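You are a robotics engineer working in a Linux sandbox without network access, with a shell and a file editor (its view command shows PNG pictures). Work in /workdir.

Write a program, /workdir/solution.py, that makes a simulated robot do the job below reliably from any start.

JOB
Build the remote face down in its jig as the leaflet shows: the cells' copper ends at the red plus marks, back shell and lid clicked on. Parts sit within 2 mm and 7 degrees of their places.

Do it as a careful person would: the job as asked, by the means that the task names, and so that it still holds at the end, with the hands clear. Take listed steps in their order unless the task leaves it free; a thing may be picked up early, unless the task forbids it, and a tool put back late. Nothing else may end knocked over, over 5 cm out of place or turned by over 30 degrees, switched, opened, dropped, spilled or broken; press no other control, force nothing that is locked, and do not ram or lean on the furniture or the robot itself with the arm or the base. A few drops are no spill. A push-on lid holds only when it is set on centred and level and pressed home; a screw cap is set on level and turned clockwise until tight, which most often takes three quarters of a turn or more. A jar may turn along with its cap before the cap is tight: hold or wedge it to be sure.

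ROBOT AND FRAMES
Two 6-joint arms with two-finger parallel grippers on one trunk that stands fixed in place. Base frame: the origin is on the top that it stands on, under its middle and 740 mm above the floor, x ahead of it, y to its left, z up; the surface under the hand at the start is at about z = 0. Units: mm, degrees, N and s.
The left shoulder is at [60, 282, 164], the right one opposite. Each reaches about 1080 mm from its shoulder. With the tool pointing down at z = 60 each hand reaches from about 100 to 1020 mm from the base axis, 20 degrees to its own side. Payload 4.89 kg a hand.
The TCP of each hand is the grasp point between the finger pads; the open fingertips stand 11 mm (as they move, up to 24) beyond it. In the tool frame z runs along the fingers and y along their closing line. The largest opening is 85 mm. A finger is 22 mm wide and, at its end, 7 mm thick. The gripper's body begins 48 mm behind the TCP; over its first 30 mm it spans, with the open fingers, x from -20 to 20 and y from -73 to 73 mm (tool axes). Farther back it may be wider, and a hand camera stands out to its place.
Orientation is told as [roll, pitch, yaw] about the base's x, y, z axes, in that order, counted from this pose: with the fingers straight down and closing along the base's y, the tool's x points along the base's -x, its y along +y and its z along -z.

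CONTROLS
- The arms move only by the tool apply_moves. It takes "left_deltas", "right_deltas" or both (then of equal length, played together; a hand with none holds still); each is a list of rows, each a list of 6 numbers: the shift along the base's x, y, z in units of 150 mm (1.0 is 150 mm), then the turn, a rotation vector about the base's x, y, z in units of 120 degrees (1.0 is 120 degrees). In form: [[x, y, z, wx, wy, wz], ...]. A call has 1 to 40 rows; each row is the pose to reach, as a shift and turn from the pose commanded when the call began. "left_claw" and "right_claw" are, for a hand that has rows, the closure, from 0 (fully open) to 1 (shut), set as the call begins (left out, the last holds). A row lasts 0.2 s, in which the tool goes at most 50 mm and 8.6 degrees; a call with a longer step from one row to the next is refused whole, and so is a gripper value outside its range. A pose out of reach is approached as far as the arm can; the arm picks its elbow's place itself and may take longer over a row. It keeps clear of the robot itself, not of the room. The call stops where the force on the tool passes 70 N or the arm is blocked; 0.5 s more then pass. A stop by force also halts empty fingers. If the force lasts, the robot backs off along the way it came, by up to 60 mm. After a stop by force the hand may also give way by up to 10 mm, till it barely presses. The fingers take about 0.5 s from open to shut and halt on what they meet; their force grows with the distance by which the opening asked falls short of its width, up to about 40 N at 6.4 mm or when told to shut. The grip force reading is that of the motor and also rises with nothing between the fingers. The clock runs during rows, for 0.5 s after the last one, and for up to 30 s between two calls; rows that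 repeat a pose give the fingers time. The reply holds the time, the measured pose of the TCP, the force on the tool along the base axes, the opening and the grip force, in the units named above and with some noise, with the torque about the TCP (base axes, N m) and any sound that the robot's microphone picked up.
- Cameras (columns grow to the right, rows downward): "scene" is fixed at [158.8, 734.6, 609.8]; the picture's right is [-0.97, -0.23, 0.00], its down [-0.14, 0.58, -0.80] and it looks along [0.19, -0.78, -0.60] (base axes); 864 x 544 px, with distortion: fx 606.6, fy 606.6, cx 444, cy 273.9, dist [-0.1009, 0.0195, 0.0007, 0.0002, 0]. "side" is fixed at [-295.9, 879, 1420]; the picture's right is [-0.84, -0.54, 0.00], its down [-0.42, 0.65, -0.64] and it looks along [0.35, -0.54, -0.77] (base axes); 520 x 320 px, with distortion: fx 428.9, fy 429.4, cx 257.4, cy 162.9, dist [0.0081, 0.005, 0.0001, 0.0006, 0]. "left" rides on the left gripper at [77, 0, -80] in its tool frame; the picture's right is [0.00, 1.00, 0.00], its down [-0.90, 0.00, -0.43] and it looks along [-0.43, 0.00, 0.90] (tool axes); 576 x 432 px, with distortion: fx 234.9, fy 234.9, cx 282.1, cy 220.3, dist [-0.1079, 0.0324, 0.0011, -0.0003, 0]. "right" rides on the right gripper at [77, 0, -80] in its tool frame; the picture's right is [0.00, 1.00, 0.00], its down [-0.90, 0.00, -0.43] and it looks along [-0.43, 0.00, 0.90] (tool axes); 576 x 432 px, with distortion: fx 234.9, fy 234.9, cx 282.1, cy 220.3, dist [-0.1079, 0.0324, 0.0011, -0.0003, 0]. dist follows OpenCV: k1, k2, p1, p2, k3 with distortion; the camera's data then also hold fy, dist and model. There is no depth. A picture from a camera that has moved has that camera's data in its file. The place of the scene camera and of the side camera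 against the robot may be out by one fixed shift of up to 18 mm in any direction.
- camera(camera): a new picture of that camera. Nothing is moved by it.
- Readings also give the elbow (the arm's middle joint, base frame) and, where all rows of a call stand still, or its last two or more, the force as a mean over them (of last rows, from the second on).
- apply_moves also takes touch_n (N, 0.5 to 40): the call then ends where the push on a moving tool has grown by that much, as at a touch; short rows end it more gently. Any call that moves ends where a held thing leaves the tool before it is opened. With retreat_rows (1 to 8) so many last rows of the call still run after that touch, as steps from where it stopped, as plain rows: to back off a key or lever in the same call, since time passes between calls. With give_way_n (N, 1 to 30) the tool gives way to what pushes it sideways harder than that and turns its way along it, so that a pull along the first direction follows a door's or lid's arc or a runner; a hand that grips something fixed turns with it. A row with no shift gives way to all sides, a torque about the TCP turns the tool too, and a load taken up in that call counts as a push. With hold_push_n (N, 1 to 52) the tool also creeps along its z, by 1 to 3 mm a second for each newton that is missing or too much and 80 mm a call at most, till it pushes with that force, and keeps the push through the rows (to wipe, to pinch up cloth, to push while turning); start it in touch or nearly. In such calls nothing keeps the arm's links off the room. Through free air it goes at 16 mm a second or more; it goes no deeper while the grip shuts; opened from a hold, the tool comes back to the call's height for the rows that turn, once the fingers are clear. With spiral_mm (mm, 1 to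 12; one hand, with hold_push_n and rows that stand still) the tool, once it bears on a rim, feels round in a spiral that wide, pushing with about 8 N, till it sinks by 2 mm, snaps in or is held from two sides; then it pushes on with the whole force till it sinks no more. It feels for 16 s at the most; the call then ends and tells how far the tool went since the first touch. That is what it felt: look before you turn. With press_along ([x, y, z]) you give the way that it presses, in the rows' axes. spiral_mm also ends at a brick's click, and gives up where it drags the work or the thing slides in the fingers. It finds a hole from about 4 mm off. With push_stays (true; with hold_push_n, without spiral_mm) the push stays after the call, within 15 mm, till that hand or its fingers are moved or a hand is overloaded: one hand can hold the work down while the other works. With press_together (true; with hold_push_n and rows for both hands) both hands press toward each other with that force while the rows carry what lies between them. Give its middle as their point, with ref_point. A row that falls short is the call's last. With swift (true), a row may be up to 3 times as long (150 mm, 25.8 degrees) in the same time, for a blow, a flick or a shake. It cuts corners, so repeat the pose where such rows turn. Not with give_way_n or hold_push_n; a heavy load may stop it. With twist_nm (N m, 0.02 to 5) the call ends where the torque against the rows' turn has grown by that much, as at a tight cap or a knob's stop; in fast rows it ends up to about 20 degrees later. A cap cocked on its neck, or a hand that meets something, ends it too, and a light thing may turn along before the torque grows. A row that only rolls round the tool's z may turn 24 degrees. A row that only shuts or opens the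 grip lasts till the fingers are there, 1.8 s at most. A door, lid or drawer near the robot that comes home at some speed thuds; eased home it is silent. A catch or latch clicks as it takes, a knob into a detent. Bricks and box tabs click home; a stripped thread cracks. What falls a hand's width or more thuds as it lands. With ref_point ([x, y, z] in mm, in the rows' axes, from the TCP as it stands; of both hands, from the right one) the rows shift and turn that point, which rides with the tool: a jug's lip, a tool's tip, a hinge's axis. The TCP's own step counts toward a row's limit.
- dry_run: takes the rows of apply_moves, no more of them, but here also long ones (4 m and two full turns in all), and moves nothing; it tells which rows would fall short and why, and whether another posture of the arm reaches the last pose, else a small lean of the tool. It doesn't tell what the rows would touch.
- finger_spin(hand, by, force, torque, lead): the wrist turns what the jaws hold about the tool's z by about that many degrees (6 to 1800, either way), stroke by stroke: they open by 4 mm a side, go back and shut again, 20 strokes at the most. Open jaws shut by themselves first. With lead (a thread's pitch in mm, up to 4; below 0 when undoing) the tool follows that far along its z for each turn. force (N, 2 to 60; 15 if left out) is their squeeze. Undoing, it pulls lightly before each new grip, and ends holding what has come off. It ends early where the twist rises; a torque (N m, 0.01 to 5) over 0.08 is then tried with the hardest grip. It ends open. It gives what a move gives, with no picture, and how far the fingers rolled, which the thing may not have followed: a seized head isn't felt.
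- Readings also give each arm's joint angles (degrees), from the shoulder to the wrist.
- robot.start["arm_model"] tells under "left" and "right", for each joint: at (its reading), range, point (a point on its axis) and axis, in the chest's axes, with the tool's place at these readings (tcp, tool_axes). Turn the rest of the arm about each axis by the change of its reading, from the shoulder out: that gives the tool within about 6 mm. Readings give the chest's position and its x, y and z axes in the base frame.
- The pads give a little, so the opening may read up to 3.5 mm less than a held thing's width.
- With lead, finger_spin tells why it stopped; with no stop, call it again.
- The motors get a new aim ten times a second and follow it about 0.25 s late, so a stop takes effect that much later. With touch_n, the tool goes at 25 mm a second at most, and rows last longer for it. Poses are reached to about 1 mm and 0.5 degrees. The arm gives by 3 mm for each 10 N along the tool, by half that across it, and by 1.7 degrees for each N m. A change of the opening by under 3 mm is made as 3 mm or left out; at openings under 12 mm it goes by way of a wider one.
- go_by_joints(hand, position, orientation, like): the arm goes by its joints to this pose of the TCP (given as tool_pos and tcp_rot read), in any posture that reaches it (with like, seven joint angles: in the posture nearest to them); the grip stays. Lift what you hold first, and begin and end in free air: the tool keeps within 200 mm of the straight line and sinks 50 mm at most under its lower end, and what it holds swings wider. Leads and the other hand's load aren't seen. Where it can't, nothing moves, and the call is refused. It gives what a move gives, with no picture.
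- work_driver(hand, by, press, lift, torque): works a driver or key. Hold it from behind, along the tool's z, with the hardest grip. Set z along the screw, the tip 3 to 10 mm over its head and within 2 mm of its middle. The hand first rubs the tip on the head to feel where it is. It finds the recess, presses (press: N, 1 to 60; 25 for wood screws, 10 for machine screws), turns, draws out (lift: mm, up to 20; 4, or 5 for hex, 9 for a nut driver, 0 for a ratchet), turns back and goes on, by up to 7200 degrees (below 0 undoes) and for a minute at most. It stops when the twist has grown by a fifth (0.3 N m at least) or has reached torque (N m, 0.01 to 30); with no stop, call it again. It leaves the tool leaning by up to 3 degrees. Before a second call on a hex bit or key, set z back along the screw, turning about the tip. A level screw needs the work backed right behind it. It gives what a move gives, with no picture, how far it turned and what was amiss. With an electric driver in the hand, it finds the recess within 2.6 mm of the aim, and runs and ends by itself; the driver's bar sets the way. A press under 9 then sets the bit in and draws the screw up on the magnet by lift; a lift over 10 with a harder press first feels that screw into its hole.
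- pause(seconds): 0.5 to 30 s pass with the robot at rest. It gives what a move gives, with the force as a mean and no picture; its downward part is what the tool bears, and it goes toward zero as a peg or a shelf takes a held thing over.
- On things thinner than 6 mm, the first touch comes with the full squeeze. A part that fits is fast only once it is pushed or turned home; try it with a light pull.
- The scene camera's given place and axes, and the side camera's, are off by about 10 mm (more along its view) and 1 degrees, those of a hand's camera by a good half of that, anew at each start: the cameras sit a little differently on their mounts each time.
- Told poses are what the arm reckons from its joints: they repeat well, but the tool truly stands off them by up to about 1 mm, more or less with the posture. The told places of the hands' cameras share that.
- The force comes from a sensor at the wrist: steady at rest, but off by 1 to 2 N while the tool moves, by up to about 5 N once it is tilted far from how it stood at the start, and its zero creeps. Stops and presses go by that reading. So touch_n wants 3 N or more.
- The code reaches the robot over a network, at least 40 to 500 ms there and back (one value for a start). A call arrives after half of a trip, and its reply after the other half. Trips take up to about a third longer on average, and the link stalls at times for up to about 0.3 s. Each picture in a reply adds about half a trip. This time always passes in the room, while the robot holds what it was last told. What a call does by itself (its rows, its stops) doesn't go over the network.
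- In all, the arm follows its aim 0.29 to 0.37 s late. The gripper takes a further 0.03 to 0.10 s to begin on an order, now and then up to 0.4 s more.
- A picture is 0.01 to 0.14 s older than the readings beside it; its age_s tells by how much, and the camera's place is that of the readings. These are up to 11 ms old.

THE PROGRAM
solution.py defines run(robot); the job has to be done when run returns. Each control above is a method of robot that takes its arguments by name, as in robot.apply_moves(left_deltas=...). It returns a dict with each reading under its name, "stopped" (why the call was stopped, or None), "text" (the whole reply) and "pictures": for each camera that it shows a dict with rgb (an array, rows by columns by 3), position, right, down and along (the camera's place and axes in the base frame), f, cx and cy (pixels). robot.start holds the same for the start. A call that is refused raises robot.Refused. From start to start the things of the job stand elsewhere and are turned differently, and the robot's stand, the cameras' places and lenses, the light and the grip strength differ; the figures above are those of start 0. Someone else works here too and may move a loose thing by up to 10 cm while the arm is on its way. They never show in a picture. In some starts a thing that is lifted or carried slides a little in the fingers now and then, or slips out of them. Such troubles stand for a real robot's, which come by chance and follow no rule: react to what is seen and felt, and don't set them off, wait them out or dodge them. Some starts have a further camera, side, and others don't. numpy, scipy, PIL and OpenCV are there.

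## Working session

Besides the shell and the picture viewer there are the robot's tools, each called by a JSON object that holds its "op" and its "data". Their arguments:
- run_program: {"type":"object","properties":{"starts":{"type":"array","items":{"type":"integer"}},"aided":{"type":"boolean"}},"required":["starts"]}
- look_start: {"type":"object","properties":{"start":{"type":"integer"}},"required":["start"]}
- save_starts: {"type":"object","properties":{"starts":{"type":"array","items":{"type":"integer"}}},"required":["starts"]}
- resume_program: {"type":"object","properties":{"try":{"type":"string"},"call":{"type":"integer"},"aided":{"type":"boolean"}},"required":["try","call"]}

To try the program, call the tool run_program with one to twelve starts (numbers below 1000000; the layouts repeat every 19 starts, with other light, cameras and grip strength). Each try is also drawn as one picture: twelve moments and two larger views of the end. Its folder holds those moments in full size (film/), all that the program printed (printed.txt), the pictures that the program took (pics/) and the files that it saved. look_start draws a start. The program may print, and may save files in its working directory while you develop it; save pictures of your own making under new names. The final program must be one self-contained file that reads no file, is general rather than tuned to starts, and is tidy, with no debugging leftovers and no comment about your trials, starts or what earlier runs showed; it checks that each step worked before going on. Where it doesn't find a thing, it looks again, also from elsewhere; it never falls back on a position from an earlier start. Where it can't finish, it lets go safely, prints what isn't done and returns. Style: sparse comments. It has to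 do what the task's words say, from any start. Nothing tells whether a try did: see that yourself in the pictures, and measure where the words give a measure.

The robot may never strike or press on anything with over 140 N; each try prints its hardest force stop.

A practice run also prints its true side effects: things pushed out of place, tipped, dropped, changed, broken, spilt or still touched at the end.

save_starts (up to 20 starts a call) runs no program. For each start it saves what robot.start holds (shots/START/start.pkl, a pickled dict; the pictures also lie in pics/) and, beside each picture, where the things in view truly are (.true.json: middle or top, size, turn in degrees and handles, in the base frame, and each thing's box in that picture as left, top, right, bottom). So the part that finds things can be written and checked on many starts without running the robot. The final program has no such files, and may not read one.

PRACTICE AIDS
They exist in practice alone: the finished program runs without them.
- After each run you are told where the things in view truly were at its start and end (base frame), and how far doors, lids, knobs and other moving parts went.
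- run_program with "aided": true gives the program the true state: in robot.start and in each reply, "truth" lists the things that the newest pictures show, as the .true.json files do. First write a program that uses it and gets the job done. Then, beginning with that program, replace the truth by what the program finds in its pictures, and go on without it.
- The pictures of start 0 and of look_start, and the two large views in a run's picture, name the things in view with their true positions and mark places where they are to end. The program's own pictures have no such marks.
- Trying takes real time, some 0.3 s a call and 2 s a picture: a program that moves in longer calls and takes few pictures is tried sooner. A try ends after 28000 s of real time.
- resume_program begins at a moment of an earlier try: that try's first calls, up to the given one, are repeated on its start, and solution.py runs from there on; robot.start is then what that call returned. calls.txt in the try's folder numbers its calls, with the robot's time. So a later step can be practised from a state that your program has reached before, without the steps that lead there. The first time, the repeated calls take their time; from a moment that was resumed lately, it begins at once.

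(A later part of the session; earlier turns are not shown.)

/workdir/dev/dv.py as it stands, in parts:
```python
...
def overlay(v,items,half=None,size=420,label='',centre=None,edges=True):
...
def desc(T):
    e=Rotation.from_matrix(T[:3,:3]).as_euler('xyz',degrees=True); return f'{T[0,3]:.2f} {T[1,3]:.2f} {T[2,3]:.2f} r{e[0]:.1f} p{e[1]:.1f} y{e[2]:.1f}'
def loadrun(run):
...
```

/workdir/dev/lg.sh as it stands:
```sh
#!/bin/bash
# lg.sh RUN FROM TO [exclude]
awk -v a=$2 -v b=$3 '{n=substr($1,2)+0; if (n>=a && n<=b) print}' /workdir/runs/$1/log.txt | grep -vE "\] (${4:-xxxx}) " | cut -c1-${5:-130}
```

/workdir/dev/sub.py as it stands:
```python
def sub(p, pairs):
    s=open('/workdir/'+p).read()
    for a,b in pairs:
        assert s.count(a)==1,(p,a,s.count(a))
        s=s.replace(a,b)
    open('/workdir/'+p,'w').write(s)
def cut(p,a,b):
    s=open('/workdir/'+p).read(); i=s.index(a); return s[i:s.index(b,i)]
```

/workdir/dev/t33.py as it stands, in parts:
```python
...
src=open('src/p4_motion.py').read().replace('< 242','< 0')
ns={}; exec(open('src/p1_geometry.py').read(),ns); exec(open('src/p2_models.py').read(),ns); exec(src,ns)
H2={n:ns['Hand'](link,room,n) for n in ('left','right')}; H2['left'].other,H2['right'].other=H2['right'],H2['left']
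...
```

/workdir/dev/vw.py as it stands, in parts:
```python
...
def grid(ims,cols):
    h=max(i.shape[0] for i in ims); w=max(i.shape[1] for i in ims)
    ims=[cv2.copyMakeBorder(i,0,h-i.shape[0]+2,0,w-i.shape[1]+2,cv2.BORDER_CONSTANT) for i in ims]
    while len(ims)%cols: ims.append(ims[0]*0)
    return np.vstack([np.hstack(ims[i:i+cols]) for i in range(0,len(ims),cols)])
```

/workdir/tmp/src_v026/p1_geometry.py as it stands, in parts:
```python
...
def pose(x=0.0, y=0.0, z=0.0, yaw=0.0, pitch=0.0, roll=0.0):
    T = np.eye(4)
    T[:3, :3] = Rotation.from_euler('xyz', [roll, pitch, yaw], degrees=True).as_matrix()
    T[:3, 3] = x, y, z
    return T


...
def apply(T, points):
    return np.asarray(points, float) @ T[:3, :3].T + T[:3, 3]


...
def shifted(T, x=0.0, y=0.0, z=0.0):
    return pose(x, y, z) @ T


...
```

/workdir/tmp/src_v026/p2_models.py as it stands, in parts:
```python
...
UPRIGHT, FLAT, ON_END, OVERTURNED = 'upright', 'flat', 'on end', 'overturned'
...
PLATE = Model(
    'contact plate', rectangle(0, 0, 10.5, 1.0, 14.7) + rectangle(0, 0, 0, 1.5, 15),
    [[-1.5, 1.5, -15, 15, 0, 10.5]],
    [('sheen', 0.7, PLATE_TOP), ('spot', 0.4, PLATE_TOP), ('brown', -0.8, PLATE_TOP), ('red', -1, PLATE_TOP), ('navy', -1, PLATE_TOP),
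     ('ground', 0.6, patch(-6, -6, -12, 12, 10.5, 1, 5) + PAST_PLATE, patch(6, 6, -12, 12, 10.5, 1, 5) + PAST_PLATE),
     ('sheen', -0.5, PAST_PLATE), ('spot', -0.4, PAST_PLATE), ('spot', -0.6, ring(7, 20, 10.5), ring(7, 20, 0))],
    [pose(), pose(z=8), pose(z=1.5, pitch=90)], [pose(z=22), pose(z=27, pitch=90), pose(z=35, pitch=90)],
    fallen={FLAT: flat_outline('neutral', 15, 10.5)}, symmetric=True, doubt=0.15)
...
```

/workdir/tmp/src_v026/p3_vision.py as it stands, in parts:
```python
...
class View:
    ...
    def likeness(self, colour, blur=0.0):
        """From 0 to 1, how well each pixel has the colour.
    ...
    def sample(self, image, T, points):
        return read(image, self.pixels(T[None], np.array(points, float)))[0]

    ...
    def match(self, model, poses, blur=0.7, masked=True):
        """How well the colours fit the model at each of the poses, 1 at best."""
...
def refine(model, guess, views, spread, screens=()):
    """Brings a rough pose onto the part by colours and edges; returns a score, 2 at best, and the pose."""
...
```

```bash
cd /workdir/dev; export OMP_NUM_THREADS=1; python - <<'E'
from sub import *
sub('src/p2_models.py',[("    [pose(), pose(z=8), pose(z=1.5, pitch=90)], [pose(z=22),","    [pose(), pose(z=8), pose(z=1.5, pitch=90), pose(z=6, roll=24), pose(z=6, roll=-24)],\n    [pose(z=22),")])
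E
ALL=1 python bench.py "k==6" > /tmp/b1; diff /tmp/b0 /tmp/b1 | grep "^>"; cat > t43.py <<'E'
from dv import *
V,D=loadrun('026_start92'); T=shifted(pose(yaw=2,roll=26),0,0,0); ims=[]
for v in V:
    if v.step==6 and v.tag in('aside','hover'):
        best=None
        for r in (26,-26):
            T=pose(yaw=2,roll=r); T=shifted(T,*(np.array([275,-442,11.])-apply(T,PLATE.middle)))
            s,U=refine(PLATE,T,[v],[1,1,1,2,2,2])
            if best is None or s>best[0]: best=(s,U,r)
        s,U,r=best; print(v.s['call'],v.tag,v.hand.name,r,round(s,2),round(v.match(PLATE,U[None])[0],2),desc(U),[round(float(v.sample(v.likeness(c,.7),U,p[0]).mean()),2) for c,w,p in PLATE.probes[UPRIGHT]])
        ims.append(overlay(v,[(PLATE,U)],45,320,str(v.s['call'])))
        if len(ims)>=8: break
cv2.imwrite('../tmp/a.png',grid(ims,4))
E
python t43.py
```

```text
> 724 231 contact  [370, -203, 5] -34 0 | [0.7 0.  0.4] y0 t0 n2 s1.60
> 029 451 contact D [378, -200, 5] 153 0 | [ 0.2 -0.3  0.3] y-1 t2 n2 s1.62
> 349 363 contact  [434, -150, 5] 114 0 | [-0.5 -0.9  0. ] y0 t0 n2 s1.50
> 364 249 contact  [345, 40, 5] -156 0 | [-0.2 -0.1  0.2] y-0 t0 n2 s1.51
> 685 302 contact  [263, 117, 5] 86 0 | [-0.3  0.5  0. ] y-0 t0 n2 s1.69
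> 688 259 contact  [168, -270, 5] -42 0 | [ 1.1 -0.3 -0.3] y-0 t6 n2 s1.60
> 692 218 contact  [275, -442, 11] -178 26 | [ 0.4  0.3 -0. ] y-1 t-2 n2 s1.20
> 692 237 contact  [275, -442, 11] -178 26 | [0.4 1.1 0.8] y-2 t0 n2 s1.27
> 694 212 contact  [254, -110, 12] 38 8 | [ 2.4 -0.5 -4.5] y2 t-2 n2 s1.36
> 4 of 29 mean time 4.7
210 aside right 26 1.63 0.9 275.56 -437.57 7.23 r30.9 p-3.5 y2.2 [0.84, 0.97, 0.0, 0.0, 0.0, 0.95, 0.0, 0.01, 0.03]
215 aside left 26 1.46 0.74 276.12 -438.25 5.90 r29.7 p-2.8 y2.3 [0.63, 0.97, 0.0, 0.0, 0.0, 0.9, 0.0, 0.26, 0.12]
218 hover left 26 1.03 0.42 273.58 -440.36 4.53 r24.7 p7.0 y5.2 [0.07, 0.91, 0.0, 0.0, 0.0, 0.79, 0.14, 0.04, 0.18]
229 aside right 26 1.59 0.86 275.18 -439.00 8.01 r26.2 p-4.0 y0.0 [0.77, 0.95, 0.0, 0.0, 0.0, 0.93, 0.0, 0.0, 0.04]
234 aside left 26 1.49 0.77 275.57 -438.71 7.08 r25.3 p-2.4 y-0.1 [0.68, 0.97, 0.0, 0.0, 0.0, 0.88, 0.02, 0.15, 0.09]
237 hover left 26 1.19 0.56 273.89 -439.82 5.30 r23.9 p4.0 y5.0 [0.12, 0.92, 0.0, 0.0, 0.0, 0.87, 0.0, 0.01, 0.13]
357 aside right 26 0.0 0.0 274.92 -439.70 6.28 r26.0 p0.0 y2.0 [0.0, 0.0, 0.0, 0.0, 0.0, 0.0, 0.0, 0.0, 0.0]
364 aside right 26 0.0 0.0 274.92 -439.70 6.28 r26.0 p0.0 y2.0 [0.0, 0.0, 0.0, 0.0, 0.0, 0.0, 0.0, 0.0, 0.0]
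```

View /workdir/tmp/a.png

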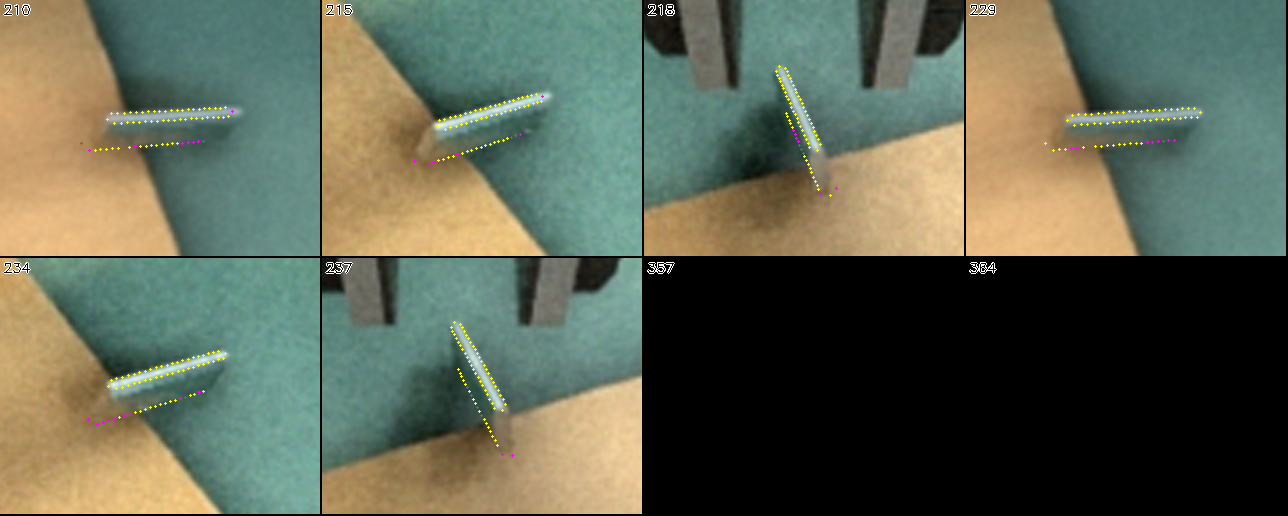

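```bash
cd /workdir/dev; cat t29.py; cd ..; dev/lg.sh 026_start88 86 103 "KEY|seen|joint" | cut -c1-170; dev/lg.sh 026_start80 228 256 "KEY|seen|joint" | cut -c1-130
```

```text
"""survey recognition: memory, time, results"""
import resource,time,warnings; warnings.simplefilter('ignore')
from dv import *
exec(compile(open('/workdir/src/p5_task.py').read(),'p5','exec'))
rss=lambda: resource.getrusage(resource.RUSAGE_SELF).ru_maxrss//1024
for run in sys.argv[1:]:
    V,D=loadrun(run); S=[v for v in V if v.tag=='low' and v.step==0]; S=[v for v in S if abs(yaw_of(v.tool@DOWN))>30][:10]
    K={}
    for v in V[:18]:
        for t in v.s['truth']:
            if v.tag in('low','high','calib'): K[t['name'],tuple(np.round(np.array(t['centre'])/5))]=t
    j=Job.__new__(Job); j.hand=S[-1].hand; j.jig={j.hand:D['jig']['left']}; j.places={}; j.misses=[]; j.placed=[]
    del V,D; m0=rss(); t=time.process_time(); out=[]
    def note(*w):
        if w[0]=='spot': out.append(f'{w[1].split()[-1]} {w[2]:.2f}')
        if w[0]=='at':
            e=min(norm(apply(w[1],step.model.middle)[:2]-t['centre'][:2]) for (k,_),t in K.items() if k==NAME[step.model]); out[-1]+=f'/{e:.0f}'
    find_leaflet(S)
    for step in sorted(STEPS, key=lambda step: (step.model in (WINDOW, PLATE), -np.prod(step.model.high - step.model.low))): j.spot(step,S)
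    print(run,m0,rss(),f'{time.process_time()-t:.0f}s',*out)
[86]   true hover [247.0, 307.0, 21.0] -100.00 0
[86] part <247.1 307.0 21.0 r-0.1 p-0.0 y79.3> 2
[89] grip [ 0.08  0.76 -0.75 -0.2   0.2   0.17] 28.00 18.9 [-0.2 -0.3 -0.4]
[91] held [-0.33  0.66  0.4   0.    0.79 -0.3 ] 0.69 28.00
[93] held [-0.34  0.19  0.23 -0.06  0.56  0.41] 0.68 28.00
[93] jig [ 0.02  0.04 -0.32 -0.01  0.09 -0.07] 0.79
[95] down 0.00 [-0.93 -0.22  0.2  -0.11  0.07 -0.1 ] [-0.3 -0.1  0.5]
[95] down 0.00 [-0.93 -0.22  0.2  -0.11  0.07 -0.1 ] [-0.3 -0.1  0.5]
[96] STOP stopped in row 2 (right hand): the force on the tool passed its limit at 70 N (the readings are from after the stop); th
[100] press 8 True -0.14 [-0.5 -0.3  0.1]
[103]   true pressed [278.0, -104.0, 12.0] -90.00 0
[103] pressed [ 0.17 -0.11 -0.27 -0.01 -1.1  -0.31] 0.91
[103] == key mat (wall 650s, robot 194s)
[228]   true pressed [278.0, 23.0, 26.0] -91.00 0
[228] pressed [ 0.25 -0.01  0.04  0.09  0.03 -0.71] 0.49
[228] == cell (wall 1245s, robot 384s)
[229] marks 0.83 0.00
[230] chose right 10.50 0.00 put
[233]   true aside [302.0, -295.0, 19.0] -90.00 9
[233] part <302.2 -295.2 19.1 r0.0 p0.0 y-89.9> 1
[234] chose right 10.50 0.00 put
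[236]   true hover [302.0, -295.0, 19.0] -90.00 9
[236] part <302.5 -295.2 19.5 r0.0 p-0.1 y-89.8> 2
[239] grip [-0.71 -1.01 -4.93 -0.    0.   -0.28] 0.00 22.3 [-1.2  0.2 12.8]
[239] TROUBLE the fingers did not get it
[240]   true trouble [304.0, -295.0, 19.0] -90.00 6
[242] STOP stopped in row 3 (right hand): the held thing left the tool; the commanded pose is now the measured one
[244] chose left 10.50 0.00 put
[247]   true aside [303.0, -295.0, 19.0] -90.00 11
[247] part <310.3 -300.2 5.1 r-0.0 p-0.0 y-90.0> 1
[248] chose left 10.50 0.00 put
[250]   true hover [303.0, -295.0, 19.0] -90.00 11
[250] part <303.3 -295.5 18.5 r-0.0 p-0.2 y-90.0> 2
[251] chose left 10.50 0.00 put
[253]   true hover [303.0, -295.0, 19.0] -90.00 11
[253] part <303.4 -295.8 18.1 r-1.9 p-0.8 y-90.1> 3
[256] grip [-0.08 -0.23 -0.73 -0.2   0.2   0.04] 9.90 28.4 [0.1 0.7 3.2]
```

```bash
cd /workdir; python - <<'E'
import glob,re
for f in sorted(glob.glob('runs/0[12]*/log.txt')):
    if f<'runs/017': continue
    step=None; out=[]; z=None; touched=''
    for l in open(f):
        if '] == ' in l: step=l.split('== ')[1].split(' (')[0]
        if step=='cell':
            if '] part' in l: z=l.split('<')[1].split()[2]; touched=''
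            if 'touched on' in l: touched='T'
            if '] grip' in l:
                v=re.findall(r'-?\d+\.\d*',l.split('grip')[1]); out.append(f'z{z}{touched}({v[1]},{v[2]})w{v[6]}')
    if out: print(f[5:16],*out)
E
cd dev; export OMP_NUM_THREADS=1; (python t29.py 026_start{78,80,84,85,88,90,92,94} > /tmp/a1 2>&1 & python t29.py 023_start{49,57,58,62,64,66,69} 017_start29 > /tmp/a2 2>&1; wait); cat /tmp/a1 /tmp/a2
```

```text
017_start19 z18.7(-0.11,0.02)w10.00 z18.4(-0.27,-0.21)w10.00
017_start20 z18.3(0.46,-0.73)w9.90 z17.9(0.13,-0.09)w9.90
017_start24 z18.4(-0.19,-0.14)w10.00 z18.6(-0.32,-0.1)w10.00
017_start25 z18.9(0.91,-0.43)w9.90 z18.7(-0.27,-0.03)w9.90
017_start26 z5.1T(0.17,-10.55)w17.90 z5.1T(0.22,-14.21)w17.90 z19.1(0.24,0.25)w9.90 z19.1(0.26,-0.42)w9.90 z5.1T(0.27,-1.87)w9.60 z4.6T(1.44,-6.45)w3.80 z4.6T(0.29,-5.91)w0.00 z4.8T(-0.03,-1.72)w9.90 z4.7T(0.88,-5.92)w0.00 z5.1T(-1.35,-6.)w3.80 z5.5(0.58,-5.51)w0.00
017_start29 z19.3(-0.16,0.03)w10.10
020_start29 z19.4(-0.16,-0.29)w10.10 z13.2(-0.31,-0.51)w10.10 z5.0(0.44,0.05)w10.10 z18.6(0.06,0.02)w10.10 z7.2(0.06,0.52)w10.10
020_start30 z19.0(-0.15,-0.5)w9.90 z14.2(-0.2,0.17)w9.90 z18.9(0.05,-0.16)w9.90
020_start36 z18.7(0.44,-0.73)w10.00 z32.3(0.81,0.16)w10.00 z18.7(0.07,-0.3)w10.00 z20.0(0.17,-0.26)w10.00
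022_start47 z18.6(-0.32,-0.07)w10.10 z18.7(-0.12,-0.61)w10.10
022_start55 z18.9(0.66,0.19)w9.90 z18.6(-0.4,-0.2)w9.90
023_start49 z18.9(0.27,-0.27)w9.90 z18.7(0.55,-0.48)w9.90
023_start57 z18.5(-0.19,-0.)w10.10 z19.1(-0.5,0.63)w10.10
023_start58 z18.8(-0.09,-0.26)w10.10 z18.2(-0.17,0.23)w10.10
023_start62 z18.5(0.44,-0.18)w9.90 z18.2(0.49,-0.91)w9.90
023_start64 z19.0(-0.04,0.2)w10.10 z18.5(-0.35,-0.07)w10.10
023_start66 z19.0(-0.24,-0.07)w9.90 z18.4(-0.02,-0.48)w9.90
023_start69 z19.1(0.15,0.03)w9.90 z18.7(0.08,-0.46)w9.90
026_start78 z19.1(-0.78,0.13)w10.10 z18.6(0.12,-0.11)w10.10
026_start80 z19.5(-1.01,-4.93)w0.00 z18.1(-0.23,-0.73)w9.90 z18.8(0.1,-0.26)w9.90
026_start84 z19.3(0.28,-0.47)w9.90 z18.8(0.1,0.04)w9.90
026_start85 z18.4(0.11,-0.43)w9.90 z18.7(-0.08,-0.26)w9.90
026_start88 z18.5(-0.01,-0.21)w9.90 z19.1(0.37,0.1)w9.90
026_start90 z18.4(-0.61,0.05)w10.10 z18.3(0.37,-0.36)w10.10
026_start94 z18.9(-0.05,-0.6)w9.90 z18.7(0.27,-0.52)w9.90
026_start78 364 364 48s shell 1.77/1 board 1.84/1 lid 1.69/1 mat 1.94/1 display 1.66/1 cell 1.69/1 cell 1.62/1 button 1.73/1 window 1.64/1 plate 1.52/3
026_start80 554 554 44s shell 1.89/0 board 1.82/1 lid 1.81/0 mat 1.85/1 display 1.89/1 cell 1.68/0 cell 1.61/0 button 1.85/1 window 1.90/0 plate 1.73/0
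026_start84 554 554 41s shell 1.82/0 board 1.88/1 lid 1.82/0 mat 1.80/1 display 1.93/1 cell 1.69/0 cell 1.61/1 button 1.87/0 window 1.87/1 plate 1.46/0
026_start85 620 620 49s shell 1.91/0 board 1.73/1 lid 1.81/2 mat 1.76/1 display 1.59/1 cell 1.66/0 cell 1.64/0 button 1.73/2 window 1.80/1 plate 1.57/0
026_start88 620 620 40s shell 1.89/1 board 1.70/1 lid 1.76/1 mat 1.77/0 display 1.76/0 cell 1.71/0 cell 1.60/1 button 1.85/1 window 1.84/0 plate 1.53/0
026_start90 620 620 53s shell 1.91/0 board 1.84/1 lid 1.82/2 mat 1.94/0 display 1.76/1 cell 1.67/1 cell 1.67/1 button 1.78/1 window 1.81/1 plate 1.48/1
026_start92 1680 1680 40s shell 1.86/0 board 1.82/1 lid 1.80/1 mat 1.79/1 display 1.87/1 cell 1.56/1 cell 1.49/0 button 1.82/0 window 1.74/1 plate 1.39/2
026_start94 1680 1680 34s shell 1.93/0 board 1.82/1 lid 1.89/0 mat 1.82/1 display 1.70/1 cell 1.73/0 cell 1.68/1 button 1.80/1 window 1.24/1 plate 1.45/4
023_start49 513 513 52s shell 1.93/1 board 1.76/1 lid 1.90/2 mat 1.91/1 display 1.73/1 cell 1.73/1 cell 1.60/1 button 1.85/1 window 1.70/1 plate 1.69/2
023_start57 573 573 44s shell 1.77/1 board 1.83/1 lid 1.74/0 mat 1.84/1 display 1.69/0 cell 1.51/0 cell 1.39/1 button 1.78/0 window 1.43/0 plate 1.63/1
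023_start58 573 573 46s shell 1.91/0 board 1.85/1 lid 1.87/0 mat 1.84/1 display 1.78/1 cell 1.57/0 cell 1.52/1 button 1.72/1 window 1.44/1 plate 1.57/4
023_start62 751 751 40s shell 1.86/0 board 1.76/1 lid 1.88/1 mat 1.78/1 display 1.67/0 cell 1.54/0 cell 1.54/1 button 1.82/1 window 1.91/0 plate 1.45/1
023_start64 751 751 42s shell 1.93/0 board 1.84/1 lid 1.85/0 mat 1.86/0 display 1.90/0 cell 1.58/0 cell 1.53/0 button 1.87/0 window 1.80/0 plate 1.53/2
023_start66 751 751 46s shell 1.74/0 board 1.69/1 lid 1.70/1 mat 1.76/0 display 1.58/1 cell 1.59/1 cell 1.47/1 button 1.69/1 window 1.76/1 plate 1.55/0
023_start69 767 767 34s shell 1.88/1 board 1.74/1 lid 1.79/1 mat 1.79/1 display 1.84/1 cell 1.72/0 cell 1.58/0 button 1.86/1 window 1.83/0 plate 1.47/1
017_start29 1630 1630 47s shell 1.75/1 board 1.79/1 lid 1.71/2 mat 1.91/0 display 1.77/1 cell 1.46/1 cell 1.40/1 button 1.83/0 window 1.53/0 plate 1.47/2
```

```bash
cd /workdir; cat > dev/st.py <<'E'
import glob,re,sys
want=sys.argv[1]
for f in sorted(glob.glob('/workdir/runs/0*/log.txt')):
    if f<'/workdir/runs/'+(sys.argv[2] if len(sys.argv)>2 else '017'): continue
    step=None; out=[]; prev=None
    for l in open(f):
        if '] == ' in l: step=l.split('== ')[1].split(' (')[0]
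        if step==want and l!=prev:
            v=re.findall(r'-?\d+\.\d*',l.split(']',1)[1]) if ']' in l else []
            if '] down' in l: out.append(f'({v[1]},{v[2]},{float(v[3])-float(v[0]):.1f})')
            if '] press ' in l: out.append(f'p{v[0]}')
            if 'TROUBLE' in l: out.append('!')
        prev=l
    if out: print(f[14:25],*out[:12])
E
python dev/st.py "back shell"; python dev/st.py "battery lid" 022
```

```text
017_start19 (-0.31,0.19,3.8) (-0.74,0.89,3.1) (1.06,1.09,4.4) (1.,0.49,3.1) (-0.71,0.05,5.9) (-0.72,0.25,5.5) (0.69,0.76,5.0) (0.55,0.75,4.8) (-0.05,-0.34,5.2) (0.11,-0.63,4.8) ! (-0.4,0.23,3.0)
017_start20 (0.4,0.73,1.0) p1.80 p0.50
017_start24 (-0.18,0.65,1.3) p1.54 p1.54 p0.34
017_start25 (0.3,0.45,5.5) (0.4,-0.05,5.3) (0.58,0.29,1.4) p1.73 p1.73 p0.53
017_start26 (-0.08,-0.14,3.9) (-0.18,-0.04,4.1) (1.78,0.47,3.8) (2.58,0.76,3.1) (-0.95,-0.14,1.4) p1.55 p0.45
017_start29 (-0.54,0.53,1.4) p1.66 p1.56 p0.46
020_start29 ! ! (-0.36,0.49,1.9) p1.46 p1.46 p0.26
020_start30 ! (-0.35,0.24,1.5) p1.73 p0.23
020_start32 ! ! ! ! ! ! ! ! ! ! ! !
020_start36 ! (-0.57,0.36,1.1) p1.94 p1.94 p0.64
022_start47 (1.35,0.97,2.9) p4.52 ! (-0.06,-0.05,1.6) p2.02 p1.92 p0.72
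022_start55 (-0.3,0.07,0.6) p1.73 p0.23
023_start49 (0.57,0.22,4.0) (0.68,0.72,2.9) p1.58 p1.58 p0.08
023_start57 (-0.56,0.48,1.1) p1.61 p1.61 p0.31
023_start58 (-0.34,0.51,1.4) p1.44 p0.14
023_start62 (-0.15,-0.16,1.0) p1.29 p0.39
023_start64 (-0.81,0.45,1.4) p1.61 p0.61
023_start66 (-0.5,0.29,1.1) p1.97 p0.87
023_start69 (1.51,0.29,3.3) (0.88,0.59,1.3) p1.65 p1.65 p0.65
026_start78 ! (-0.28,0.3,0.8) p1.57 p0.57
026_start80 (-0.21,0.1,1.4) p1.41 p0.21
026_start84 (-0.2,-0.13,0.7) p1.75 p0.35
026_start85 (-0.54,0.82,0.7) p1.86 p0.76
026_start88 (1.65,0.73,2.8) p2.90 p2.40 p2.40 ! (0.07,0.71,0.9) p1.60 p0.40
026_start90 (-0.09,0.48,1.4) p1.95 p1.85 p0.75
026_start92 (0.25,-0.61,1.0) p1.59 p0.59
026_start94 (-0.11,0.31,1.1) p1.66 p1.46 p0.16
023_start49 (0.15,0.29,7.7) (0.15,-0.31,7.8) (-0.13,0.19,8.3) (-0.19,-0.21,7.8) (-1.08,0.02,7.8) (-1.08,0.12,8.0) (-0.2,1.18,7.9) (-0.11,1.06,8.0) (-0.21,-0.71,7.8) (-0.11,-1.21,7.8) ! (0.1,0.23,1.1)
023_start57 (0.35,0.16,0.9) p1.42 p0.12
023_start58 (0.76,0.44,1.0) p1.69 p0.29
023_start62 ! (0.28,0.14,1.0) p2.02 p1.02
023_start64 (-0.05,-0.32,1.1) p1.48 p0.38
023_start66 (0.24,0.35,1.0) p1.84 p0.64
023_start69 (0.16,0.26,1.0) p1.60 p0.30
026_start78 (-0.01,-0.34,1.1) p1.59 p0.29
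026_start80 ! (-0.34,0.13,1.2) p1.29 p0.19
026_start84 (-0.04,0.26,1.1) p1.55 p0.65
026_start85 (0.03,0.25,1.2) p1.42 p0.22
026_start88 (-0.17,0.16,0.5) p1.29 p-0.01
026_start90 (-0.32,0.56,1.2) p1.69 p0.19
026_start94 (-0.52,0.41,4.3) (-0.14,0.68,3.7) (0.71,0.8,6.5) (0.75,0.96,5.8) (-1.08,0.07,0.4) p1.48 p0.28
```

```bash
cd /workdir; ls; wc -l src/*; cat build.sh
```

```text
__pycache__
build.sh
dev
pics
runs
shots
solution.py
src
start0
tmp
  153 src/p1_geometry.py
  246 src/p2_models.py
  428 src/p3_vision.py
  313 src/p4_motion.py
  670 src/p5_task.py
 1810 total
#!/bin/bash
# usage: build.sh [dev file]
cd /workdir; cat src/p[1-5]_*.py $1 > solution.py; python -m py_compile solution.py
```

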